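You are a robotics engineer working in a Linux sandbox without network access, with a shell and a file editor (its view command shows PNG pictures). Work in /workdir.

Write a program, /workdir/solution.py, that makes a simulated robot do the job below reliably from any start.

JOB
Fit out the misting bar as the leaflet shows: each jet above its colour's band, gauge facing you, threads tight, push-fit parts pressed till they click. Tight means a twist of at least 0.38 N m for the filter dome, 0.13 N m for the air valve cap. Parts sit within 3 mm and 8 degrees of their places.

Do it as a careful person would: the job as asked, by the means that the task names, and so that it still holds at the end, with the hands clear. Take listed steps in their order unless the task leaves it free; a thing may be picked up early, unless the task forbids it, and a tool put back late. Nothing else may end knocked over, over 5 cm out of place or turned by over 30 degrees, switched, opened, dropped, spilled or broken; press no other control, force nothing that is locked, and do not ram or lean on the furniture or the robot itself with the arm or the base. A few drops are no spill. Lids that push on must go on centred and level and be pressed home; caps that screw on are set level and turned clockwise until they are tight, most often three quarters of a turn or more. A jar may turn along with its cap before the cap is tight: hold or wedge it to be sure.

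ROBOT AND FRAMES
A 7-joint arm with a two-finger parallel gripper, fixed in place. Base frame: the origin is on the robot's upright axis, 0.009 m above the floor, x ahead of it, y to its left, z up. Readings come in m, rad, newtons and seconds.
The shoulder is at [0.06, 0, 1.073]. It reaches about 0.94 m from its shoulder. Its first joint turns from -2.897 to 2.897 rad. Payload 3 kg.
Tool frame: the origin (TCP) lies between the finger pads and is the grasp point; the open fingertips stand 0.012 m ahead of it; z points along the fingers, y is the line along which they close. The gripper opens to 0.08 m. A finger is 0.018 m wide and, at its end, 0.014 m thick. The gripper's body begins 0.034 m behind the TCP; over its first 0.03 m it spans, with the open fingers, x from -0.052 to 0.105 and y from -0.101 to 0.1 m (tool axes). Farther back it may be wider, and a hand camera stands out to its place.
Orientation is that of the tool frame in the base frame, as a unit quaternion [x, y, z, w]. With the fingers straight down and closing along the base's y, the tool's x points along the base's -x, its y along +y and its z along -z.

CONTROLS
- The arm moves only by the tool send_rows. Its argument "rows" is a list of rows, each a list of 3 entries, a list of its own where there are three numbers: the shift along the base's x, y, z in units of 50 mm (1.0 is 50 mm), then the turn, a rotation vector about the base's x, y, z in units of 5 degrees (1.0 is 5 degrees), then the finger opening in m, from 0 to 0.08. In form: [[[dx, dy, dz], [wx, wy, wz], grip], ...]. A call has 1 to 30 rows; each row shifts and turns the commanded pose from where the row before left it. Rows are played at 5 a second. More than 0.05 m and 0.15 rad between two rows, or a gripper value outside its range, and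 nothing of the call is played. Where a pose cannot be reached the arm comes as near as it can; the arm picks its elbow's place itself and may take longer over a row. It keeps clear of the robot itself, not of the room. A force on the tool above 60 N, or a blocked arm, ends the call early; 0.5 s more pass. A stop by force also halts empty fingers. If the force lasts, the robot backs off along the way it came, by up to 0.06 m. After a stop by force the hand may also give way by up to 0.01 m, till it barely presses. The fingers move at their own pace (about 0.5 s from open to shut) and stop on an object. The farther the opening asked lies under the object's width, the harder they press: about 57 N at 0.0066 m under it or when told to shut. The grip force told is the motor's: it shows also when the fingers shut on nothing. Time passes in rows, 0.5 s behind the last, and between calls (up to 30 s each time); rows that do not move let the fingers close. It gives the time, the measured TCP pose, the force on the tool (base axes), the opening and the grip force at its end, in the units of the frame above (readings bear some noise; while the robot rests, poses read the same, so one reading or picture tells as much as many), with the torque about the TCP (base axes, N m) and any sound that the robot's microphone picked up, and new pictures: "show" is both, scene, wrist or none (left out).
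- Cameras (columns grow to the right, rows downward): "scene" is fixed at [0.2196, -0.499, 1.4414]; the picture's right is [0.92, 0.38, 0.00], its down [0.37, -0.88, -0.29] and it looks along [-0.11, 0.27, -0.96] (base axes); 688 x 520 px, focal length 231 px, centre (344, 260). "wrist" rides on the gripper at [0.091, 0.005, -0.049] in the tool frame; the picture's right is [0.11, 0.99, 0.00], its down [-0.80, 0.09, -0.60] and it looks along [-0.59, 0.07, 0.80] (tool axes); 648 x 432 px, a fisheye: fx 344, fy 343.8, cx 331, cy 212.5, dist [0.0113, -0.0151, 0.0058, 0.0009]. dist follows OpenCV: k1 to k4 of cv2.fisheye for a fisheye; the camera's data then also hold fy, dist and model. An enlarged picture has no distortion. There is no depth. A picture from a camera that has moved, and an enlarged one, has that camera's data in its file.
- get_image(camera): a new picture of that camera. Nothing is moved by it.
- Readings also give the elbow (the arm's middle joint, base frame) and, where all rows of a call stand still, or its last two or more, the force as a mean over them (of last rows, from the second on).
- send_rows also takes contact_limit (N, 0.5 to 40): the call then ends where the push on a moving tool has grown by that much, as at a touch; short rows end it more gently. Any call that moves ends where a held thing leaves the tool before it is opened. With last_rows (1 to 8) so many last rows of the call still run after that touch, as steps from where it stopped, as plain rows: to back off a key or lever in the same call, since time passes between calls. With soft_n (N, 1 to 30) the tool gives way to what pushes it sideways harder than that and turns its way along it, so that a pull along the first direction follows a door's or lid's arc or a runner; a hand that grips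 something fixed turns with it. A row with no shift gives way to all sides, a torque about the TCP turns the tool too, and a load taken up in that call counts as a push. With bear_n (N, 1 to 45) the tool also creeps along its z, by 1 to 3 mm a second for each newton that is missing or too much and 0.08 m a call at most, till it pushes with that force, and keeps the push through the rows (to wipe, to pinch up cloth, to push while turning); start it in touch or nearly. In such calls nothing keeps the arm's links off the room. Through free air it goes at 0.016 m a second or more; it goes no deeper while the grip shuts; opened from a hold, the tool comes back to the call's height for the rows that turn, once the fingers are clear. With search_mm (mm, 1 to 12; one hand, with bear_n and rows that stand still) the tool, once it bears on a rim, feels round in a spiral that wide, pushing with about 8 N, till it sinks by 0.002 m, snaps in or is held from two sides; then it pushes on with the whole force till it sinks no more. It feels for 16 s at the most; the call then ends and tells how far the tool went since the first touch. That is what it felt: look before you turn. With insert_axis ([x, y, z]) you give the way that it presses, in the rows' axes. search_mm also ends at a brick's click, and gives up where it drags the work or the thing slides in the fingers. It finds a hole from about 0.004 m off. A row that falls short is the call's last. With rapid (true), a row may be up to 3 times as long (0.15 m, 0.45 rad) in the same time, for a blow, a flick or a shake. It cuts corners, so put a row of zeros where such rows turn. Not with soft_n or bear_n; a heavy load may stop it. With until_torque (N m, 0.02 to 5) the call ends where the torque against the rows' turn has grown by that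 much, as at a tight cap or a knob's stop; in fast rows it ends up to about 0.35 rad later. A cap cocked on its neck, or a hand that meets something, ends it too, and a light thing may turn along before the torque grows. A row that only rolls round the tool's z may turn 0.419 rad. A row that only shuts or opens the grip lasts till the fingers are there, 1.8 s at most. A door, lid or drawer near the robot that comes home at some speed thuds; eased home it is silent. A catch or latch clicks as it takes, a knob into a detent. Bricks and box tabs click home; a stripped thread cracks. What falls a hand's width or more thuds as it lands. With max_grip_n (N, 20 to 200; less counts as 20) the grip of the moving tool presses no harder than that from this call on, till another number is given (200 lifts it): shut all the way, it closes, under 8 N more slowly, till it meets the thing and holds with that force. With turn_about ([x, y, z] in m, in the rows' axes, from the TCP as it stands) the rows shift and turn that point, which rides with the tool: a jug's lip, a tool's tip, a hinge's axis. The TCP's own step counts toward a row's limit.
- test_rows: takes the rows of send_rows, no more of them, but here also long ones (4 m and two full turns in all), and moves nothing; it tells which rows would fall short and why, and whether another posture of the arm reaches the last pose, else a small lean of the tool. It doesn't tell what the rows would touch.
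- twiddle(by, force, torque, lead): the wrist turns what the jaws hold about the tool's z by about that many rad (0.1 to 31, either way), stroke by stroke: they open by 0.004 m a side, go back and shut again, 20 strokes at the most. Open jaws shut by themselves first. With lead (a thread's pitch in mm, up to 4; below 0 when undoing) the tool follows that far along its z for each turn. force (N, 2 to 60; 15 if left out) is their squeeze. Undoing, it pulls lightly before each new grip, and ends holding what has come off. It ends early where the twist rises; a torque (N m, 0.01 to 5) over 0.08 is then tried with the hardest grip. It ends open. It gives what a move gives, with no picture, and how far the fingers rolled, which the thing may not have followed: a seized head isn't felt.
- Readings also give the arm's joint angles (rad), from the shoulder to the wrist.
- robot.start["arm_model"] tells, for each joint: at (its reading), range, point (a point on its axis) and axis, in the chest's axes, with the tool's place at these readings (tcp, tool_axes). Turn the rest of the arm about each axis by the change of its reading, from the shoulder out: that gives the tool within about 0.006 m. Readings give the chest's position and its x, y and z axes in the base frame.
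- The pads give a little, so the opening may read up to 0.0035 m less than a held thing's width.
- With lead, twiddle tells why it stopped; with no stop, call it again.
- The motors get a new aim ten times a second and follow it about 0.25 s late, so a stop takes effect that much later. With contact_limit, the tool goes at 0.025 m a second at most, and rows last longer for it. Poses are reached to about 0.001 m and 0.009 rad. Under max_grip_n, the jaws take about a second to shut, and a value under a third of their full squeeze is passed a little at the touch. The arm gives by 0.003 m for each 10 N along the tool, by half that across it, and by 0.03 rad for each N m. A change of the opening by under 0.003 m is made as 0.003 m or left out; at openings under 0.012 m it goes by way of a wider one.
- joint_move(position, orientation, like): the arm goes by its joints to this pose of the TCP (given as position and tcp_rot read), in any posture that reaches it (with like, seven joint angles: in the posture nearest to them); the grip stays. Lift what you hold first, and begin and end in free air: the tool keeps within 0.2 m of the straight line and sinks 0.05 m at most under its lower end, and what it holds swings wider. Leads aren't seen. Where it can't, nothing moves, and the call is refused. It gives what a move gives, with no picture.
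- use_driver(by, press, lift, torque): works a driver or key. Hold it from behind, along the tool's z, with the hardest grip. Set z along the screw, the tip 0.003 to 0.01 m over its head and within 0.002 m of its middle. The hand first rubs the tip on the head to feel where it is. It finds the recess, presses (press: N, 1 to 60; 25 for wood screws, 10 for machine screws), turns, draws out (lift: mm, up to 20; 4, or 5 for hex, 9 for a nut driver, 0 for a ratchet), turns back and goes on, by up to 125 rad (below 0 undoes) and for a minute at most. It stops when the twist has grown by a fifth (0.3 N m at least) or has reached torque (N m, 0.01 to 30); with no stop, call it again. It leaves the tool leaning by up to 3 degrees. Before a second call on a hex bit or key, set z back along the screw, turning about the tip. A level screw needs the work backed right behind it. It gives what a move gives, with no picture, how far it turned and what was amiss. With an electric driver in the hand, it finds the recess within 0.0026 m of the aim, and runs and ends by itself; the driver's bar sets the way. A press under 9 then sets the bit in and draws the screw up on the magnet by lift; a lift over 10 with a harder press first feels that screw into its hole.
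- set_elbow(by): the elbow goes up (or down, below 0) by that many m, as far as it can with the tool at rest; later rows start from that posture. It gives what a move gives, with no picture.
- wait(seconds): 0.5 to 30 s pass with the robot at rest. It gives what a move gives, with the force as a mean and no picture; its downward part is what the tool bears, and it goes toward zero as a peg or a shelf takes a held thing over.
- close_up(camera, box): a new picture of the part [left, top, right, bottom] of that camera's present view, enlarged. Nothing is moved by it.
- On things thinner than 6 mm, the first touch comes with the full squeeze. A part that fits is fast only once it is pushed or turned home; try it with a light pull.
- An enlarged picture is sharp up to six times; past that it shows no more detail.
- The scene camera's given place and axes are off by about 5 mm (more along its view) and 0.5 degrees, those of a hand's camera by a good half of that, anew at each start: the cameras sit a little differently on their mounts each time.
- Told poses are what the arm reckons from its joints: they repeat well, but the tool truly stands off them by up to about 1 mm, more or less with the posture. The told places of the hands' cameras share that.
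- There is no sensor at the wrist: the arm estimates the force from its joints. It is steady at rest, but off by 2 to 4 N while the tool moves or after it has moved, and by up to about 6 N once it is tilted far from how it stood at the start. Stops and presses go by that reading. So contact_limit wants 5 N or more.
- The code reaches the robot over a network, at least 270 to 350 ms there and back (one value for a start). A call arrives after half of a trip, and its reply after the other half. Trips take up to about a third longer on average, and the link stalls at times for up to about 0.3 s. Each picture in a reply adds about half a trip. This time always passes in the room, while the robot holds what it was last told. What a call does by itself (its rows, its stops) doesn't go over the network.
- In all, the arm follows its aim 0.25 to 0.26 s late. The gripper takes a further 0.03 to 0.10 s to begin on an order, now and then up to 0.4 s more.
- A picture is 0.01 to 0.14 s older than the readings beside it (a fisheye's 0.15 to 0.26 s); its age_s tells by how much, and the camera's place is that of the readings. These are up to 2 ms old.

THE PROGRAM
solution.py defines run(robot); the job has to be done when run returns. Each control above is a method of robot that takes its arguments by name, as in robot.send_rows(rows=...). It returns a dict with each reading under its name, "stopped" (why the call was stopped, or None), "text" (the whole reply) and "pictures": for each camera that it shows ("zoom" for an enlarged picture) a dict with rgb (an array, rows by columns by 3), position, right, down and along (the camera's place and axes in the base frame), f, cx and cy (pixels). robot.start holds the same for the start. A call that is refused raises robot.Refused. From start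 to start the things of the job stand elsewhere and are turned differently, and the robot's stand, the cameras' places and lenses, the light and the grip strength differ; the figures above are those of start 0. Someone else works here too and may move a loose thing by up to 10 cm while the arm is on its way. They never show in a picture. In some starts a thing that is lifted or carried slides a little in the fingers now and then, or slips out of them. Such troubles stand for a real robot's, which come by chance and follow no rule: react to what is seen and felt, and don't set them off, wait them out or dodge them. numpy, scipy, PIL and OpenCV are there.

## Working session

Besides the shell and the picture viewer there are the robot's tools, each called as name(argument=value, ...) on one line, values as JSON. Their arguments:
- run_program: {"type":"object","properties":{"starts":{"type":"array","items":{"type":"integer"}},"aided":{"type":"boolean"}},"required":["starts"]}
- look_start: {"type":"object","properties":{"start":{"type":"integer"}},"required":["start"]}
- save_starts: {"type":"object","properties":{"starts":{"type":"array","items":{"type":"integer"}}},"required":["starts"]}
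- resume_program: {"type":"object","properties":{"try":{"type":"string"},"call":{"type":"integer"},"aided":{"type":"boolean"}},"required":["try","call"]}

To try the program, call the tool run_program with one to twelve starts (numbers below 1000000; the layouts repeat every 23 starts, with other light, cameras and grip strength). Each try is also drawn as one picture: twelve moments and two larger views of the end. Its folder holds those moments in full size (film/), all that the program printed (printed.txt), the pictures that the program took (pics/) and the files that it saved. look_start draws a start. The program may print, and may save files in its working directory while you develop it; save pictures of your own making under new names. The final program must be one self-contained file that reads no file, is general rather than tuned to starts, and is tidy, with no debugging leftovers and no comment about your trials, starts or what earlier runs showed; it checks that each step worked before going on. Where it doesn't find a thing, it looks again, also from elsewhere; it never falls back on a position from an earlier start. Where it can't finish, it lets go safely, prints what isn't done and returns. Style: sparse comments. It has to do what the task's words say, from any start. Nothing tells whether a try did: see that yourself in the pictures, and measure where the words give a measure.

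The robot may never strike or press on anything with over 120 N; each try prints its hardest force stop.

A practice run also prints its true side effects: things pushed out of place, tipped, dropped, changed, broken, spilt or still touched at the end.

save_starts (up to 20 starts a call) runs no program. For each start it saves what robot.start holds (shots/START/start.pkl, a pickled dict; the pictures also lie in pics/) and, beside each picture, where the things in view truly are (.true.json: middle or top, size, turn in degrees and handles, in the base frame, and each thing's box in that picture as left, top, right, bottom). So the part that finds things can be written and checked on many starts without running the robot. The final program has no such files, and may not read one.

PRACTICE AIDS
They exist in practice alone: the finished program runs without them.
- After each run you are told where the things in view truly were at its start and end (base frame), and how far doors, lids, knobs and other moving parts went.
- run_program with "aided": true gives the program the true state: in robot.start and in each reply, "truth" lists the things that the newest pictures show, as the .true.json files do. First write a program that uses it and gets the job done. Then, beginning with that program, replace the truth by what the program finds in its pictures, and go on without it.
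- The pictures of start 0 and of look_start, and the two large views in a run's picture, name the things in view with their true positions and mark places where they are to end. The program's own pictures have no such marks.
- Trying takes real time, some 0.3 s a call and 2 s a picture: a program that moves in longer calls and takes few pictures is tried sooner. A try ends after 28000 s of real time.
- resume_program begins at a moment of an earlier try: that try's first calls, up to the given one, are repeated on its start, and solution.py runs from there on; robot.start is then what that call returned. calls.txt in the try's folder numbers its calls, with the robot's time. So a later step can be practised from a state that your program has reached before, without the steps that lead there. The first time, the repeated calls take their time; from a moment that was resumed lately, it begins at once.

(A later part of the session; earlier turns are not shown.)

```bash
cd /workdir && wc -l src/*.py && awk 'length>125{print FILENAME": "FNR": "$0}' src/*.py && cat dev/build.py
```

```text
    87 src/a_geom.py
    98 src/b_lathe.py
   227 src/c_view.py
    84 src/d_models.py
    89 src/e_bar.py
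   444 src/f_bench.py
   199 src/g_arm.py
   344 src/h_plan.py
   566 src/i_job.py
  2138 total
src/d_models.py: 56:               ([(0, -11), (20.6, -11), (22, -9.6), (22, 9.6), (20.6, 11), (0, 11)], [1, 4], Pose(GAUGE_CENTRE * MM, ALONG_Y))],
src/f_bench.py: 237:         fits = [fit([view], part.shape, seat.shifted(UP * rise * MM), [1e-6, 1.5 * MM, 2 * MM, 0.02, 0.01, 0.1], others, FINE, axes)
src/f_bench.py: 249:                 found = fit([view], part.shape, start, [2 * MM, 0.5 * MM, 2 * MM, loose, play, loose], others, reaches, tool.R)
src/f_bench.py: 300:             beside = [view.project(a + unit(b - a) * side * self.mm) for a, b in zip(row, row[1:] + row[:1]) for side in (-60, 60)]
src/f_bench.py: 321:                     if likeness > needed and not self.taken(part, pose) and self.borne_out(witnesses, part, pose) > needed - 0.1:
src/f_bench.py: 413:             pits, covered = pits + seen * (1 - grey / cv2.morphologyEx(grey, cv2.MORPH_CLOSE, np.ones((7, 7)))), covered + seen
src/h_plan.py: 55:         middles = [wrist + side * axes[5] + share * (elbow - wrist) for side in (-0.005, 0.04, 0.08) for share in (0, 0.25, 0.5)]
src/h_plan.py: 134:             in_palm = any(((points > low - 2 * MM) & (points < high + 2 * MM)).all(1).any() for low, high in hand_boxes(0)[6:11])
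src/h_plan.py: 152:         if part.cornered and abs(pose(part.shape.points)[:, 2].min() - self.bench.support(middle)) < 5 * MM and part.kind != "ring":
src/h_plan.py: 153:             ways += [Way(way.cost + abs(aside), way.R, way.height, False, aside) for way in ways for aside in (-1, -0.5, 0.5, 1)]
src/h_plan.py: 210:         spots = bench.bar([[x, y, 0] for x in np.arange(-0.36, 0.48, 0.015) for y in np.arange(bench.front + 0.06, 0, 0.015)])
src/h_plan.py: 239:             rests = [Pose(spot - (R @ part.shape.middle) * [1, 1, 0] - UP * (part.shape.points @ R[2]).min(), R) for R in turns]
src/h_plan.py: 254:         return min((tool.shifted(UP * self.relief.lift(tool(points), ROOMY)) for tool in tools), key=lambda tool: round(tool.p[2], 3)) * hold
src/h_plan.py: 260:         grasps = self.grasps(part, part.pose, toll=lambda way: 4 * (flip and way.R[2, 2] <= -0.8 or lay_down and way.R[2, 0] > -0.6))
src/h_plan.py: 311:             tips = product([7 * np.sign(pitch)] if pitch else (0, 4, -4, 7, -7), [11 * np.sign(roll)] if roll else (0, 7, -7))
src/h_plan.py: 312:             hands += [(Pose(point - R @ [x, y + np.sign(y) * gap / 2, 12] * MM, R), gap * MM) for x, y in tips if y or not gap]
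src/h_plan.py: 314:         return sorted(hands, key=lambda hand: self.strain(hand[0]) + 100 * norm((hand[0].p - point)[:2]) + 5 * norm(hand[0].axis[:2]))
src/h_plan.py: 331:                 square = [hand for hand in hands if not pushing or np.abs(unit(hand[0].R.T[:2] * [1, 1, 0]) @ way).max() > 0.95]
src/i_job.py: 35:             arm.go(path[0], *path, path[-1], goal, stride=0.035 if not self.held else 0.008 if self.held.kind == "ring" else 0.018)
src/i_job.py: 62:         return next((tool for tool in tools if planner.relief.hand_lift(tool, 0.08, WIDE) < -0.02 and planner.reaches(tool)), None)
src/i_job.py: 97:         sightings = [s for x in (-0.03, 0.16) for s in sight_ports(arm.close_up(rough([x, 0, 0.05]), 0.14), rough, 1.0, 0.026)]
src/i_job.py: 251:         arm.move(arm.aim.shifted(-unit(shift) * 2 * MM if pushing else UP * 7 * MM), stride=0.0005)  # a quick release sets it rolling
src/i_job.py: 261:         near = [p for p in sorted(near, key=lambda p: norm(p.pose.p - part.pose.p))[:4] if part.cornered or p.kind != "riser"]
src/i_job.py: 286:             found = self.bench.in_fingers(arm.close_up(pose(part.shape.middle), part.shape.reach + 0.01), part, pose, arm.squeeze < 5)
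src/i_job.py: 523:             return part.setbacks + (min(self.planner(part).ease(part), 4) + norm(part.pose.p - slot.seat.p) if part.pose else 5)
import sys,glob
# build.py [state.pkl|-] [slots...]
s=''.join(open(f).read() for f in sorted(glob.glob('/workdir/src/*.py')))+open('/workdir/dev/dbg.py').read()
a=sys.argv[1:]
if a and a[0]!='-': s+='STATE=%r\n'%open(a[0],'rb').read()
if a[1:]: s+='ONLY=%r\n'%[int(x) for x in a[1:]]
import os
if os.environ.get('FAULTS'): s+='FAULTS=%s; ONLY=ONLY or (None if STATE else list(range(18)))\n'%os.environ['FAULTS']
open('/workdir/solution.py','w').write(s); compile(s,'s','exec')
```

```bash
cd /workdir && cat src/h_plan.py
```

```text
# ---------------------------------------------------------------- planning

SNUG, ROOMY, WIDE = 2, 6, 14
MOST_LEAN = np.radians(54)
FULL_REACH = 0.94
RODS, STEMMED = ("riser", "cartridge"), ("riser", "jet", "gauge")
FINGER_PLAY = {SNUG: 3.5 * MM, ROOMY: 8 * MM, WIDE: 8 * MM}
NUDGES = [turn(v) for v in np.random.default_rng(0).uniform(-1, 1, (20, 3)) * (0.07, 0.07, 0.13)]


@lru_cache(maxsize=256)
def hand_points(opening, first_box=0):
    """Points on the hand (opening in mm), with a margin round all but the fingers."""
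    points = []
    for i, (low, high) in list(enumerate(hand_boxes(opening * MM)))[first_box:]:
        margin, step = (0, 3.5 * MM) if i < 6 else (3 * MM, 8 * MM) if i < 12 else (3 * MM, 14 * MM)
        low, high = low - margin, high + margin
        grid = np.stack(np.meshgrid(*[np.linspace(a, b, int((b - a) / step) + 2) for a, b in zip(low, high)]), -1)
        points.append(grid[(np.isclose(grid, low) | np.isclose(grid, high)).any(-1)])
    return np.concatenate(points)


class Relief:
    """The heights of things over the bench, in cells of a millimetre, widened by each of the margins."""
    CORNER, SIZE = np.array([-0.65, -0.5, 0]), (1000, 1400)
    BALL = unit(np.random.default_rng(0).normal(size=(400, 3)))

    def __init__(self, bench, solids):
        self.frame = bench.bar * Pose(self.CORNER)
        heights = np.zeros(self.SIZE, np.float32)
        for frame, (low, high) in bench.slabs():
            corners = [low, [high[0], low[1], 0], high, [low[0], high[1], 0]]
            cv2.fillConvexPoly(heights, np.int32(self.cells(frame(corners))[::-1]).T.copy(), high[2])
        points = np.concatenate([pose(shape.skin) for shape, pose in solids] + [bench.leaflet_face(2 * MM)])
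        np.maximum.at(heights, self.cells(points), np.float32(points[:, 2] - bench.level))
        self.maps = {0: heights}
        for margin in range(1, WIDE + 1):
            heights = cv2.dilate(heights, cv2.getStructuringElement((cv2.MORPH_CROSS, cv2.MORPH_RECT)[margin % 2], (3, 3)))
            if margin in (SNUG, ROOMY, WIDE):
                self.maps[margin] = heights

    def cells(self, points):
        x, y, _ = np.round(self.frame.local(points) / MM).astype(int).T
        return np.clip(y, 0, self.SIZE[0] - 1), np.clip(x, 0, self.SIZE[1] - 1)

    def lift(self, points, margin):
        """How far the points must rise to be clear; below 0, the room left under them."""
        return float((self.maps[margin][self.cells(points)] + self.frame.p[2] - points[:, 2]).max())

    def hand_lift(self, tool, opening, margin, tips=True):
        return self.lift(tool(hand_points(round(opening / MM), 0 if tips else 2)), margin)

    def arm_lift(self, pivots, axes):
        wrist, elbow = pivots[5], pivots[3]
        middles = [wrist + side * axes[5] + share * (elbow - wrist) for side in (-0.005, 0.04, 0.08) for share in (0, 0.25, 0.5)]
        return self.lift(np.concatenate([middle + 0.056 * self.BALL for middle in middles]), ROOMY)


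# A way to grip: the hand's rotation, the height on the part in mm, whether the part can be fitted from that hold,
# and by what share of the jaws' spare travel the hand stands aside, so that one finger sweeps the part in.
Way = namedtuple("Way", "cost R height proper aside", defaults=[0])
Grasp = namedtuple("Grasp", "cost tool hold opening width force")


class Planner:
    """Chooses how to take a part and how to set it down, among the given solids."""

    def __init__(self, arm, bench, solids):
        self.arm, self.bench, self.relief = arm, bench, Relief(bench, solids)

    def reaches(self, tool):
        q = self.arm.solve(tool)
        return q is not None and self.relief.arm_lift(*self.arm.forward(q)[1:]) < 0

    def comes_down_to(self, tool):
        return self.reaches(tool) and self.arm.solve(tool.shifted(UP * 0.1)) is not None

    def strain(self, tool):
        """Prefers the fingers upright or leaning outward, with the camera on the arm's side."""
        roll, tilt = self.arm.split(tool)
        return 0.12 * abs(roll) + 0.6 * abs(tilt[0]) + max(tilt[1], -0.3 * tilt[1])

    def ways(self, part, pose):
        axis, pitches = pose.axis, np.radians([0, -8, 8, -16, 16, -24, 24, -31, 31, -35, -40, -45, 45])
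        length = part.shape.height / self.bench.mm
        height = 0.3 * length if axis[2] < -0.7 else HANDLING[part.kind].grip
        if abs(axis[2]) > 0.7:
            lean = swing(UP * np.sign(axis[2]), axis)
            count = 4 if part.kind == "gauge" else 24
            first = azimuth(pose.R[:, 0] if part.kind == "gauge" else self.bench.bar.R[:, 0])
            ways = [Way(abs(pitch), lean @ hand_down(first + k * 2 * np.pi / count, pitch), height, True)
                    for k in range(count) for pitch in pitches]
            return ways + [way._replace(cost=-0.5, proper=False) for way in ways if part.kind == "ring" and way.cost == 0]
        makeshift = {"dome": [], "cartridge": [0.5], "riser": [0.5, 0.3, 0.7, 0.9]}.get(part.kind, [height / length])
        ways = []
        for k, pitch, roll in product(range(24), pitches, (0, -0.15, 0.15, -0.33, 0.33, -0.5, 0.5)):
            yaw, square = k * np.pi / 12, k % 12 == 0
            R = turn((axis if square else heading(azimuth(axis) + yaw)) * roll) @ hand_down(azimuth(axis) + yaw, pitch)
            if square and (roll == 0 or part.kind != "gauge"):
                ways.append(Way(2.5 * abs(roll), R, height, True))
                ways += [Way(0.5 + 2.5 * abs(roll), R, share * length, False) for share in makeshift]
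            elif abs(roll) < 0.2:
                cost = 0.5 + abs(np.sin(2 * yaw)) + (part.kind != "jet") * abs(np.sin(yaw)) + 4 * abs(roll)
                ways += [Way(cost + 0.2 * i, R, share * length, False) for i, share in enumerate(makeshift)]
        return ways

    def grasp(self, part, pose, way, margins):
        """The grasp made that way, shifted a little if that makes room for it, or None."""
        handling, mm, (cost, R, height, proper, aside) = HANDLING[part.kind], self.bench.mm, way
        by_faces = part.kind == "gauge" and abs(R[:, 1] @ pose.R[:, 1]) > 0.7
        by_wall = part.kind == "ring" and not proper
        grip, lying = pose(UP * (height + 8 * by_faces) * mm), abs(pose.axis[2]) <= 0.7
        clearance = (-0.8 if by_wall else 0.2 if part.kind == "jet" else 1.2) * MM
        if self.relief.hand_lift(Pose(grip + R[:, 1] * 0.02 * aside, R), 2 * part.shape.radius, margins[-1]) > 0.03:
            return None
        stretches = (6.5 * MM, 0) if norm(grip - self.arm.shoulder) > FULL_REACH - 0.02 else (0,)
        shifts = [EY * RING_WALL * mm, -EY * RING_WALL * mm] if by_wall else [0 * EX, 5.5 * MM * EX, -5.5 * MM * EX]
        for margin, stretch, shift in product(margins, stretches, shifts):
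            tool = Pose(grip - heading(self.arm.bearing(grip)) * stretch - R @ (shift + UP * PAD_NOTCH[2]), R)
            x, y, z = tool.local(pose(part.shape.points)).T
            y = y[(np.abs(x) < 0.011) & (z < 0.011) & (np.abs(y) < (0.012 if by_wall else 1))]
            width = np.ptp(y)
            opening = min(width + 2 * FINGER_PLAY[margin], 0.08)
            sweep = aside * (0.08 - opening) / 2
            opening += 2 * abs(sweep)
            if not proper:
                tool = tool.shifted(R[:, 1] * (y.min() + width / 2 + sweep))
            stroke = np.linspace(opening, width + 0.01 * (part.kind == "ring"), 4 if aside else 2)
            lift = max(max(self.relief.hand_lift(tool, w, margin) for w in stroke) + clearance, 0)
            tool = tool.shifted(UP * lift)
            hold, pinched = (tool.inv() * pose).shifted(EY * sweep), tool.local(grip) + EY * sweep
            x, y, z = pinched - UP * PAD_NOTCH[2]
            points = hold(part.shape.points)
            in_palm = any(((points > low - 2 * MM) & (points < high + 2 * MM)).all(1).any() for low, high in hand_boxes(0)[6:11])
            down = unit(-R[2] * [1, 0, 1])
            shallow = lying * max(6 * MM + pinched @ down - np.abs(down) @ FINGERTIP, 0)
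            if (abs(x) > 6 * MM or z > (9 if by_wall else handling.leeway) * MM or width > 0.072 or in_palm
                    or (proper and shallow > MM)):
                continue
            failures = sum(norm(old.p - tool.p) < 0.01 and norm(old.R - R) < 0.3 for old in part.shunned)
            cost += 30 * lift + 100 * abs(shift[0]) + 300 * shallow + (margin == SNUG) + failures
            if proper or part.kind in RODS:  # the jaws square and centre it as they shut
                hold = hold.turned(swing(hold.axis, hold.axis * [1, 0, 1]), pinched).shifted(-EY * y)
                width = min(width, 2 * part.shape.radius)
            return Grasp(cost, tool, hold, opening, width, handling.force if proper else 20)
        return None

    def grasps(self, part, pose, margins=(ROOMY, SNUG), toll=lambda way: 0):
        """The grasps that the arm can make, the best first; toll adds to their cost."""
        middle = pose(part.shape.middle)
        ways = self.ways(part, pose)
        if part.cornered and abs(pose(part.shape.points)[:, 2].min() - self.bench.support(middle)) < 5 * MM and part.kind != "ring":
            ways += [Way(way.cost + abs(aside), way.R, way.height, False, aside) for way in ways for aside in (-1, -0.5, 0.5, 1)]
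        ways = [way._replace(cost=cost) for way in ways if (cost := way.cost + toll(way)) < np.inf]
        if part.cornered and pose is part.pose:
            ways += [way._replace(cost=way.cost + 0.5, R=nudge @ way.R) for way in ways if not way.aside for nudge in NUDGES]
        queue = [(way.cost + self.strain(Pose(middle, way.R)), i, way) for i, way in enumerate(ways)]
        heapify(queue)
        while queue:
            cost, i, choice = heappop(queue)
            if isinstance(choice, Grasp):
                if self.comes_down_to(choice.tool):
                    yield choice
            elif grasp := self.grasp(part, pose, choice._replace(cost=cost), margins):
                heappush(queue, (grasp.cost, i, grasp))

    def ease(self, part):
        return next((grasp.cost for grasp in self.grasps(part, part.pose)), np.inf)

    def seating(self, slot, hold, width):
        """The best turn of the held part on its seat, as its pose there, or None."""
        def cost(yaw, margin):
            off_face = 0.3 * abs(yaw) + 5 * (yaw != 0)
            return self.strain(seats[yaw] * hold.inv()) + 0.5 * (margin == SNUG) + off_face * (slot.kind == "gauge")

        seats = {yaw: Pose(slot.seat.p, turn(UP * yaw) @ slot.seat.R) for yaw in np.arange(-12, 12) * np.pi / 12}
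        drop = {"float": slot.depth / 2, "ring": slot.depth}.get(slot.kind, 0)
        for yaw, margin in sorted(product(seats, (ROOMY, SNUG)), key=lambda way: cost(*way)):
            tool = seats[yaw] * hold.inv()
            hover = tool.shifted(UP * 0.05 + heading(self.arm.bearing(tool.p)) * 0.004)
            if (self.relief.hand_lift(tool, min(width + 0.012, 0.08), margin, tips=False) < drop
                    and self.reaches(tool) and self.reaches(hover)):
                return seats[yaw]
        return None

    def direct(self, part, pose, slot, margins=(ROOMY, SNUG)):
        """A grasp with which the part can go straight onto its seat, or None."""
        def toll(way):
            lean = angle(-way.R[:, 2], pose.axis) if way.proper or part.kind == "ring" else np.inf
            return lean if lean < MOST_LEAN else np.inf

        def turn_left(grasp):
            seat = self.seating(slot, grasp.hold, grasp.width)
            return round(angle(seat.R[:, 1], slot.seat.R[:, 1]), 1) if seat else np.inf

        grasps, failed = self.grasps(part, pose, margins, toll), []
        if part.kind == "gauge" and pose.axis[2] > 0.7:
            grasps = sorted(islice(grasps, 16), key=turn_left)
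        for grasp in grasps:
            if all(angle(grasp.hold.axis, axis) > 0.05 for axis in failed):
                if self.seating(slot, grasp.hold, grasp.width):
                    return grasp
                failed.append(grasp.hold.axis)
        return None

    def free_spots(self, part, near):
        """Bare places on the bench, the roomy and near ones first."""
        bench, relief = self.bench, self.relief
        room = cv2.distanceTransform(np.uint8(relief.maps[SNUG] < MM), cv2.DIST_L2, 5) * MM
        spots = bench.bar([[x, y, 0] for x in np.arange(-0.36, 0.48, 0.015) for y in np.arange(bench.front + 0.06, 0, 0.015)])
        room = room[relief.cells(spots)]
        cost = (np.linalg.norm(spots - near, axis=1) - 6 * np.minimum(room, part.shape.reach + 0.04)
                + 2 * np.maximum(np.abs(np.linalg.norm((spots - self.arm.shoulder)[:, :2], axis=1) - 0.6) - 0.08, 0))
        chosen = []
        for i in np.argsort(cost):
            if room[i] > part.shape.reach + 0.008 and all(norm(spots[i] - spot) > 0.04 for spot in chosen):
                chosen.append(spots[i])
        return chosen[:16]

    def rests(self, part, tool, hold, width, away=0):
        """Poses in which the part, held like that, can be let go on the bench. One that is upside down is tipped over."""
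        pose = tool * hold
        axis = pose.axis
        flip = axis[2] < -0.7 and tool.axis[2] > -0.8
        pitch = (-0.07 if part.kind == "cap" else -0.4) if flip else LYING_PITCH.get(part.kind, 0)
        fall = 0.03 if flip else 5 * MM if part.kind in STEMMED and axis[2] > 0.7 else 0
        if part.kind == "ring" or (abs(axis[2]) > 0.7 and not flip and part.kind not in STEMMED):
            axes = [UP * np.sign(axis[2])]
        else:
            sides = [azimuth(axis)] if abs(axis[2]) <= 0.7 else [azimuth(tool.R[:, 0]) + half for half in (0, np.pi)]
            axes = [unit(heading(side) + UP * pitch) for side in sides]
        turns = [swing(axis, new) @ pose.R for new in axes]
        if abs(axes[0][2]) < 0.7 and part.kind != "gauge":  # a lying part may be rolled till the fingers are level
            turns = [min((R @ turn(UP * roll) for roll in np.arange(-10, 11) * 0.06),
                         key=lambda R: abs((R @ hold.R.T)[2, 1]) + 0.2 * (R @ hold.R.T)[2, 2]) for R in turns]
        turns = [turn(UP * k * np.pi / 6) @ R for R in turns for k in range(12)]
        turns = [R for R in turns if part.kind != "gauge" or abs(R[2, 1]) > 0.9]
        for spot in self.free_spots(part, pose.p + away):
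            rests = [Pose(spot - (R @ part.shape.middle) * [1, 1, 0] - UP * (part.shape.points @ R[2]).min(), R) for R in turns]
            for rest in sorted(rests, key=lambda rest: self.strain(rest * hold.inv())):
                lift = self.relief.hand_lift(rest * hold.inv(), min(width + 0.012, 0.08), ROOMY) - 2 * MM
                if lift < fall:
                    yield rest.shifted(UP * max(lift, 0))

    def way_out(self, part, hold):
        """Where to be rid of the held part: as it would rest if that can be done, else just as it hangs."""
        arm = self.arm
        pose = arm.tool * hold
        for rest in islice(self.rests(part, arm.tool, hold, arm.width), 60):
            if self.comes_down_to(rest * hold.inv()):
                return rest
        points = np.concatenate([hand_points(round(max(arm.width, 0) / MM) + 10), hold(part.shape.points)])
        tools = [Pose(spot, hand_down(arm.bearing(spot))) for spot in self.free_spots(part, pose.p)]
        return min((tool.shifted(UP * self.relief.lift(tool(points), ROOMY)) for tool in tools), key=lambda tool: round(tool.p[2], 3)) * hold

    def detour(self, part, slot, later=None, away=0):
        """A grasp, and a pose to set the part down in, if possible one from which it is easy to fit; or None."""
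        later, flip, fallback = later or self, part.pose.axis[2] < -0.7, None
        lay_down = part.pose.axis[2] > 0.7 and part.kind in STEMMED
        grasps = self.grasps(part, part.pose, toll=lambda way: 4 * (flip and way.R[2, 2] <= -0.8 or lay_down and way.R[2, 0] > -0.6))
        for grasp, margin in ((grasp, margin) for grasp in islice(grasps, 5) for margin in (WIDE, SNUG)):
            for rest in islice(self.rests(part, grasp.tool, grasp.hold, grasp.width, away), 80):
                if self.comes_down_to(rest * grasp.hold.inv()):
                    askew = (rest.turned(turn(UP * yaw), rest(part.shape.middle)) for yaw in (-0.2, 0.2, 0))
                    if flip or all(later.direct(part, pose, slot, (margin,)) for pose in askew):
                        return grasp, rest
                    fallback = fallback or (grasp, rest)
        return fallback

    def escapes(self, part):
        """Shifts along the bench that bring the part to more room, and whether to push it there; the best first."""
        relief, pose = self.relief, part.pose
        points, middle = pose(part.shape.points), pose(part.shape.middle)
        floor = self.bench.support(middle)
        room = cv2.distanceTransform(np.uint8(relief.maps[SNUG] < floor - self.bench.level + 4 * MM), cv2.DIST_L2, 5) * MM

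        def snags(shift):
            return np.sum(relief.maps[0][relief.cells(points + shift)] + self.bench.level > points[:, 2] + 2 * MM)

        def gain(shift):
            before, after = np.minimum(room[relief.cells(np.array([middle, middle + shift]))], 0.045)
            return after - before - (0.04 if part.cornered else 0.1) * norm(shift)

        def risk(shift, pushing):
            """A lying part is best pushed lengthwise or rolled a little; an upright one tips if it is pushed."""
            failures = sum(pushing == pushed and angle(shift, old) < 0.4 for old, pushed in part.vain_slides)
            if not part.rolls():
                return 0.01 * pushing + 0.008 * failures
            across, along = norm(np.cross(unit(shift), pose.axis)), abs(unit(shift) @ pose.axis)
            return 0.02 * (across if pushing else along) + 2 * max(across * norm(shift) - 0.01, 0) + 0.008 * failures

        lengths = [0.008, 0.013, 0.02, 0.03, 0.045] + [0.07, 0.1, 0.13, 0.16, 0.19] * part.cornered
        sides = [azimuth(pose.axis if part.rolls() else self.bench.bar.R[:, 0]) + k * np.pi / 12 for k in range(24)]
        if part.cornered:
            edges = [azimuth(frame.R[:, 0]) for frame, _ in self.bench.slabs()[:3]]
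            sides += [edge + askew + k * np.pi / 2 for edge in edges for askew in (0, 0.025, -0.025) for k in range(4)]
        shifts = [heading(side) * length for side in sides for length in lengths]
        shifts = [shift for shift in shifts
                  if gain(shift) > 2 * MM and self.bench.support(middle + shift + unit(shift) * 4 * MM) == floor
                  and max(snags(shift * u) for u in np.linspace(0, 1, 9)) <= snags(0) + 2]
        moves = [move for move in product(shifts, (True, False)) if part.cornered or risk(*move) < 0.016]
        return sorted(moves, key=lambda move: risk(*move) - gain(move[0]))

    def touches(self, part, margin):
        """Tool poses and openings that have a fingertip on the part's top, the easiest first."""
        point, first, hands = part.top(), azimuth(part.pose.axis if part.rolls() else self.bench.bar.R[:, 0]), []
        angles = [0] + [side * a for a in [0.15, 0.3, 0.5] + [0.4, 0.6, 0.7, 0.8] * part.cornered for side in (1, -1)]
        leans = [lean for lean in product(angles, angles) if min(np.abs(lean)) <= 0.15 * part.cornered]
        for k, (pitch, roll), gap in product(range(24), leans, (0, 80)):
            R = hand_down(first + k * np.pi / 12, pitch) @ turn(EX * roll)
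            tips = product([7 * np.sign(pitch)] if pitch else (0, 4, -4, 7, -7), [11 * np.sign(roll)] if roll else (0, 7, -7))
            hands += [(Pose(point - R @ [x, y + np.sign(y) * gap / 2, 12] * MM, R), gap * MM) for x, y in tips if y or not gap]
        hands = [hand for hand in hands if self.relief.hand_lift(*hand, margin) < -2 * MM]
        return sorted(hands, key=lambda hand: self.strain(hand[0]) + 100 * norm((hand[0].p - point)[:2]) + 5 * norm(hand[0].axis[:2]))

    def slide(self, part):
        """How a fingertip can push a low part to more room, or draw it there by its top; or None."""
        def behind(tool, opening, way):
            backed = [tool.shifted(-way * back * MM) for back in range(0, 70, 2)]
            return next((tool for tool in backed if alone.hand_lift(tool, opening, SNUG) < 0), None)

        heights = part.pose(part.shape.points)[:, 2]
        if heights.max() > self.bench.level + 0.036:
            return None
        alone, escapes = Relief(self.bench, [(part.shape, part.pose)]), self.escapes(part)
        for margin in (SNUG, 0)[:1 + part.cornered]:
            hands = self.touches(part, margin)
            for shift, pushing in escapes:
                way, depths = unit(shift), (0.65 * np.ptp(heights), 3.8 * MM) if pushing else (0,)
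                shift = shift + way * 3 * MM * pushing
                square = [hand for hand in hands if not pushing or np.abs(unit(hand[0].R.T[:2] * [1, 1, 0]) @ way).max() > 0.95]
                for depth, (tool, opening) in product(depths, square[:80]):
                    tool = behind(tool.shifted(-UP * depth), opening, way) if pushing else tool
                    path = tool and [tool.shifted(shift * u) for u in np.linspace(0, 1, 5 + int(norm(shift) / 0.02))]
                    if (path and all(self.relief.hand_lift(pose, opening, margin) < -1.5 * MM for pose in path)
                            and self.reaches(path[0]) and self.reaches(path[-1])):
                        return tool, opening, shift, pushing
        return None

    def next_move(self, part, slot):
        grasp = self.direct(part, part.pose, slot)
        return (grasp, None) if grasp else self.detour(part, slot)
```

```bash
cd /workdir && sed -n 1,300p src/i_job.py
```

```text
# ---------------------------------------------------------------- the job

TILES = [(x, -0.17) for x in (0.42, 0.18, -0.06, -0.3)] + [(x, 0.03) for x in (-0.3, -0.06, 0.18, 0.42)]
ATTEMPTS = 12
TIGHT = {"cap": 0.35, "dome": 0.8}
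HARDEST_PRESS = 53
SEATED = 2.5 * MM


class Job:
    def __init__(self, robot):
        self.arm = Arm(robot)
        self.troubles = (Setback, robot.Refused)
        self.bench = self.held = self.hold = self.span = None
        self.slots = []

    # ---- getting about

    def planner(self, *but):
        return Planner(self.arm, self.bench, self.bench.solids(*but))

    def travel(self, goal, opening=None):
        """Goes up, across and down, just high enough to pass over everything."""
        def clear(pose):
            return pose.p[2] + relief.lift(pose(points), WIDE) + 0.018

        def cross():
            path = [arm.aim] + arm.between(arm.aim, goal)
            level = max(map(clear, path))
            path = [pose.shifted(UP * max(level - pose.p[2], 0)) for pose in path]
            if opening is not None:
                if level > arm.aim.p[2] + 0.012:
                    arm.go(path[0])
                arm.opening = opening
            arm.go(path[0], *path, path[-1], goal, stride=0.035 if not self.held else 0.008 if self.held.kind == "ring" else 0.018)

        arm, relief = self.arm, self.planner().relief
        points = hand_points(round(max(arm.width, 0) / MM))
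        if self.held:
            points = np.concatenate([points, self.hold(self.held.shape.points)])
        elif opening is not None:
            points = np.concatenate([points, hand_points(round(opening / MM))])
        try:
            cross()
        except OutOfReach:
            arm.ease_wrist(clear)
            arm.raise_elbow()
            cross()
        if goal.axis[2] < -0.9 and not self.held:
            arm.raise_elbow()

    def withdraw(self):
        """Takes the hand up and back, clear of everything."""
        bearing = self.arm.bearing(self.bench.bar.p)
        place = self.arm.shoulder * [1, 1, 0] + heading(bearing) * 0.48 + UP * (self.bench.level + 0.33)
        self.travel(Pose(place, hand_down(bearing)))

    def viewpoint(self, point, distance, roll, pitch):
        arm, planner = self.arm, self.planner()
        tools = (arm.aimed_at(point, hand_down(arm.bearing(point) + roll, pitch), distance, 0.1)
                 for pitch in np.arange(pitch, 0.8, 0.1))
        return next((tool for tool in tools if planner.relief.hand_lift(tool, 0.08, WIDE) < -0.02 and planner.reaches(tool)), None)

    def look_at(self, point, distance, radius, roll=0.0, pitch=-0.5):
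        tool = self.viewpoint(point, distance, roll, pitch)
        if not tool:
            return []
        self.travel(tool, 0.08)
        return [self.arm.close_up(point, radius)]

    def share_seen(self, part, tool):
        return Match(self.arm.camera(tool), part.shape, part.pose, MM, self.bench.around(part, part.pose.p)).share

    # ---- finding things

    def spot(self):
        """Brings the hand over the bar, and returns roughly where that is."""
        arm = self.arm
        best = max(spot_bar(arm.overview()), spot_bar(arm.picture()), key=lambda b: b[0])
        for roll in (0.8, -0.8):
            if best[0] < 0.22:
                arm.go(*arm.between(arm.aim, Pose(arm.aim.p, hand_down(arm.bearing(arm.aim.p) + roll))))
                best = max(best, spot_bar(arm.picture()), key=lambda b: b[0])
        if best[1] is None:
            raise Setback("the misting bar is not in sight")
        goal = arm.aimed_at(best[1]([0.06, 0, 0.03]), hand_down(azimuth(best[1].R[:, 1]), -0.1), 0.36, 0.15)
        arm.go(*arm.between(arm.aim, goal))
        return spot_bar(arm.picture())[1] or best[1]

    def find_bar(self):
        """Measures the bar from several sides, which also tells how the camera sits on the hand."""
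        arm = self.arm
        arm.grip(0)
        notch = arm.close_up(arm.tool(UP * 3 * MM), 0.018)
        arm.opening = 0.08
        rough = self.spot()
        sightings = [s for x in (-0.03, 0.16) for s in sight_ports(arm.close_up(rough([x, 0, 0.05]), 0.14), rough, 1.0, 0.026)]
        if len(sightings) < 4:
            raise Setback("the ports of the misting bar are not in sight")
        bar, scale, arm.mount, _ = solve_bar(sightings, rough)
        views = []
        for x, yaw, pitch, ahead in ((0.03, 0, -0.15, 0), (0.1, 1.3, 0, 0), (0.1, -1.3, 0, 0), (0.16, 0, 0.5, 0.35)):
            point = bar([x, 0, PORT_TOP * MM])
            tool = arm.aimed_at(point, hand_down(azimuth(bar.R[:, 1]) + yaw, pitch), 0.195, ahead)
            tool.p[2] = max(tool.p[2], bar.p[2] + 0.15)
            if arm.solve(tool) is not None:
                arm.go(*arm.between(arm.aim, tool))
                views.append(arm.close_up(point, 0.06))
                sightings += sight_ports(views[-1], bar, scale, 0.02)
                bar, scale, arm.mount, _ = solve_bar(sightings, rough)
        notch.remount(arm.mount)
        bar, scale, arm.mount, misses = solve_bar(sightings + sight_notch(notch), rough)
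        if (misses < MM).sum() < 8 or not views:
            raise Setback("the misting bar could not be measured")
        self.bench = Bench(bar, scale, views)
        self.slots = self.bench.slots()

    def tour(self, roll=0.0):
        return [view for x, y in TILES for view in self.look_at(self.bench.bar([x, y, 0]), 0.42, 0.2, roll)]

    def survey(self):
        bench, views = self.bench, self.tour()
        bench.map_top(views)
        bench.search(views)
        if not all(part.pose for part in bench.parts):
            bench.search(self.tour(0.8))
        bench.map_holders(views)

    def seek(self, part, slot):
        """Looks for a part that is not where it was: in its slot, where it was, then all over the bench."""
        bench, gauge = self.bench, part.kind == "gauge"
        if part.offered:
            seats = [slot.seat * Pose(R=turn(UP * k * np.pi / 12)) for k in range(12 if gauge else 1)]
            views = [view for roll in (0, -1.2)[:1 + gauge]
                     for view in self.look_at(slot.seat(part.shape.middle), 0.22, part.shape.reach + 0.016, roll, 0)]
            part.pose = next(filter(None, (bench.in_mouth(view, part, *seats) for view in views)), None)
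            if part.pose and gauge:
                bench.find_dial(views, part)
        for roll in 0.04 * part.setbacks + np.array([0, -0.9, 0.9]):
            if part.last is not None and not part.pose:
                bench.search(self.look_at(np.array([*part.last[:2], bench.level]), 0.33, 0.15, roll))
            if not part.pose:
                bench.review(self.tour(roll))
        if not part.pose:
            part.setbacks += 3
            bench.refuted.clear()
            raise Setback(f"the {part.name} is not to be found")

    def sight(self, part, slot=None):
        """A close look at a part that should be about where it was left, or in that slot."""
        bench, pose = self.bench, part.pose
        seat = slot and Pose(slot.seat.p, swing(pose.axis, UP) @ pose.R)
        part.last = (seat or pose)(part.shape.middle)
        view = self.arm.close_up(part.last, part.shape.reach + 0.016)
        part.pose = (seat and bench.in_mouth(view, part, seat)) or bench.confirm(view, part, pose)
        if not part.pose:
            bench.refuted.append((part.kind, part.last))
            raise Setback(f"the {part.name} is not where it was expected")
        if part.kind == "gauge":
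            bench.find_dial([view], part)

    def inspect(self, part):
        """Goes to where the part shows well, and takes a close look."""
        middle, first = part.pose(part.shape.middle), 0.3 * (part.setbacks % 3 - 1)
        tools = [tool for roll in (0, 0.9, -0.9, 2.2, 3.1) if (tool := self.viewpoint(middle, 0.24, first + roll, -0.1))]
        if tools:
            self.travel(max(tools, key=lambda tool: min(self.share_seen(part, tool), 0.8)), 0.08)
            self.sight(part)

    # ---- handling

    def take(self, part, choose):
        """Grips the part as choose(planner) says, and returns the rest of what that says."""
        arm, looked = self.arm, False
        for _ in range(4):
            plan = choose(self.planner(part))
            if not plan:
                self.inspect(part)
                raise Setback(f"there is no room to grip the {part.name}")
            grasp, rest = plan
            hover = grasp.tool.shifted(UP * (0.03 + 0.6 * part.shape.reach))
            if looked and norm(rotvec(hover.R @ arm.tool.R.T)) < 0.35 and norm(hover.p - arm.tool.p) < 0.025:
                break
            if looked or self.share_seen(part, hover) > 0.45:
                part.shunned.append(grasp.tool)
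                self.travel(hover, max(grasp.opening, 0.045))
                part.shunned.pop()
                if self.share_seen(part, hover) > 0.45:
                    self.sight(part)
            else:
                self.inspect(part)
            looked = True
        part.shunned.append(grasp.tool)
        self.close_on(part, grasp.tool, grasp.opening, grasp.width, grasp.force)
        part.shunned, part.vain_slides = [], []
        self.held, self.hold, self.span = part, grasp.hold, arm.width
        part.pose, part.handled, part.cornered, part.efforts, arm.slipped_at = None, True, False, 0, None
        if arm.move(arm.aim.shifted(UP * 0.024), stride=0.003 if part.kind == "ring" else 0.005, contact_limit=40):
            raise Setback(f"the {part.name} does not come up")
        if part.kind == "ring" or arm.slipped_at is not None:
            self.check_hold()
        return rest

    def close_on(self, part, tool, opening, width, force):
        arm = self.arm
        self.descend(tool, opening)
        if part.kind == "ring" and width > part.shape.radius:
            return self.pinch_lightly(2 * part.shape.radius)
        if not 0.3 * width < arm.grip(0, force) < width + 0.008:
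            raise Setback(f"the fingers did not get the {part.name}")

    def descend(self, tool, opening):
        arm = self.arm
        arm.opening = opening
        arm.go(tool.shifted(UP * max(arm.aim.p[2] - tool.p[2] - 0.012, 0.01)))
        slowing = [tool.shifted(UP * height * MM) for height in (4, 2, 1, 0)]
        if arm.move(*slowing, stride=0.005, contact_limit=9) and arm.tool.p[2] > tool.p[2] + 2 * MM:
            raise Setback("the fingers met something on their way down")

    def pinch_lightly(self, width):
        """A ring squeezed with more than a touch buckles and springs out. The jaws go by whole millimetres,
        so the hand turns between tries till it finds a diameter that suits them."""
        arm, tool, aim = self.arm, self.arm.aim, round(width / MM)
        for k in range(40):
            arm.grip(width + 5 * MM)
            arm.move(tool * Pose(R=turn(UP * 0.22 * np.sin(0.45 * (k // 2)))))
            arm.grip(aim * MM)
            squeeze = arm.mean_squeeze() if 0.25 < arm.squeeze < 2 else arm.squeeze
            if 0.55 - 0.006 * k < squeeze < 1 + 0.02 * k:
                return
            aim += 1 if squeeze > 1 else -1
        raise Setback("the fingers did not get the ring")

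    def slide(self, part):
        """Slides a low part out of a corner with a fingertip; tells whether that was possible."""
        arm, plan = self.arm, self.planner(part).slide(part)
        if not plan:
            return False
        (tool, opening, shift, pushing), before = plan, part.top()
        part.vain_slides.append((shift, pushing))
        self.travel(tool.shifted(UP * 0.04), opening)
        if pushing:
            self.descend(tool, opening)
        else:
            arm.move(tool.shifted(-UP * 5 * MM), stride=0.002, contact_limit=6)
            for _ in range(5):
                if arm.force[2] < 7:
                    arm.move(arm.aim.shifted(-UP * 2 * MM))
        arm.move(arm.aim.shifted(shift), stride=0.003, contact_limit=8 if pushing else 20)
        part.pose = part.pose.shifted((arm.tool.p - tool.p) * [1, 1, 0] * (0.5 if part.rolls() and not pushing else 1))
        arm.move(arm.aim.shifted(-unit(shift) * 2 * MM if pushing else UP * 7 * MM), stride=0.0005)  # a quick release sets it rolling
        arm.go(arm.aim.shifted(UP * 0.045), stride=0.012)
        self.inspect(part)
        if (part.top() - before) @ shift > 0.25 * shift @ shift:
            part.vain_slides.pop()
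        return True

    def in_the_way(self, part):
        """A loose neighbour that has to go before the part can be gripped, or None."""
        near = [p for p in self.bench.parts if p.pose and p is not part and not p.fitted and p.kind != "ring"]
        near = [p for p in sorted(near, key=lambda p: norm(p.pose.p - part.pose.p))[:4] if part.cornered or p.kind != "riser"]
        groups = [[p] for p in near[:3]] + [near] * (part.cornered and len(near) > 1)
        return next((p for group in groups if self.planner(part, *group).ease(part) < np.inf
                     for p in group if self.planner(p).detour(p, *self.future(p))), None)

    def make_room(self, part):
        """Frees a part that can't be gripped, by moving a neighbour or by sliding it."""
        self.inspect(part)
        if self.planner(part).ease(part) < np.inf:
            return
        if other := self.in_the_way(part):
            return self.move_away(other, 0.25 * unit((other.pose.p - part.pose.p) * [1, 1, 0]))
        if not self.slide(part):
            part.cornered = True
            raise Setback(f"there is no room to grip the {part.name}")

    def move_away(self, part, away=0):
        slot, later = self.future(part)
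        self.set_down(self.take(part, lambda planner: planner.detour(part, slot, later, away)))

    def check_hold(self):
        """Looks how the part sits in the fingers."""
        arm, part = self.arm, self.held
        pose, found = arm.tool * self.hold, None
        if arm.width > self.span / 4:
            found = self.bench.in_fingers(arm.close_up(pose(part.shape.middle), part.shape.reach + 0.01), part, pose, arm.squeeze < 5)
        if found:
            self.hold = arm.tool.inv() * found
        elif arm.width > self.span / 4 and arm.squeeze > 5:
            raise Setback(f"the {part.name} sits askew in the fingers")
        else:
            self.write_off()
            raise Setback(f"the {part.name} has slipped out of the fingers")

    def write_off(self):
        arm = self.arm
        self.held.last, self.held = arm.tool.p if arm.slipped_at is None else arm.slipped_at, None

    def let_go(self):
        arm = self.arm
```

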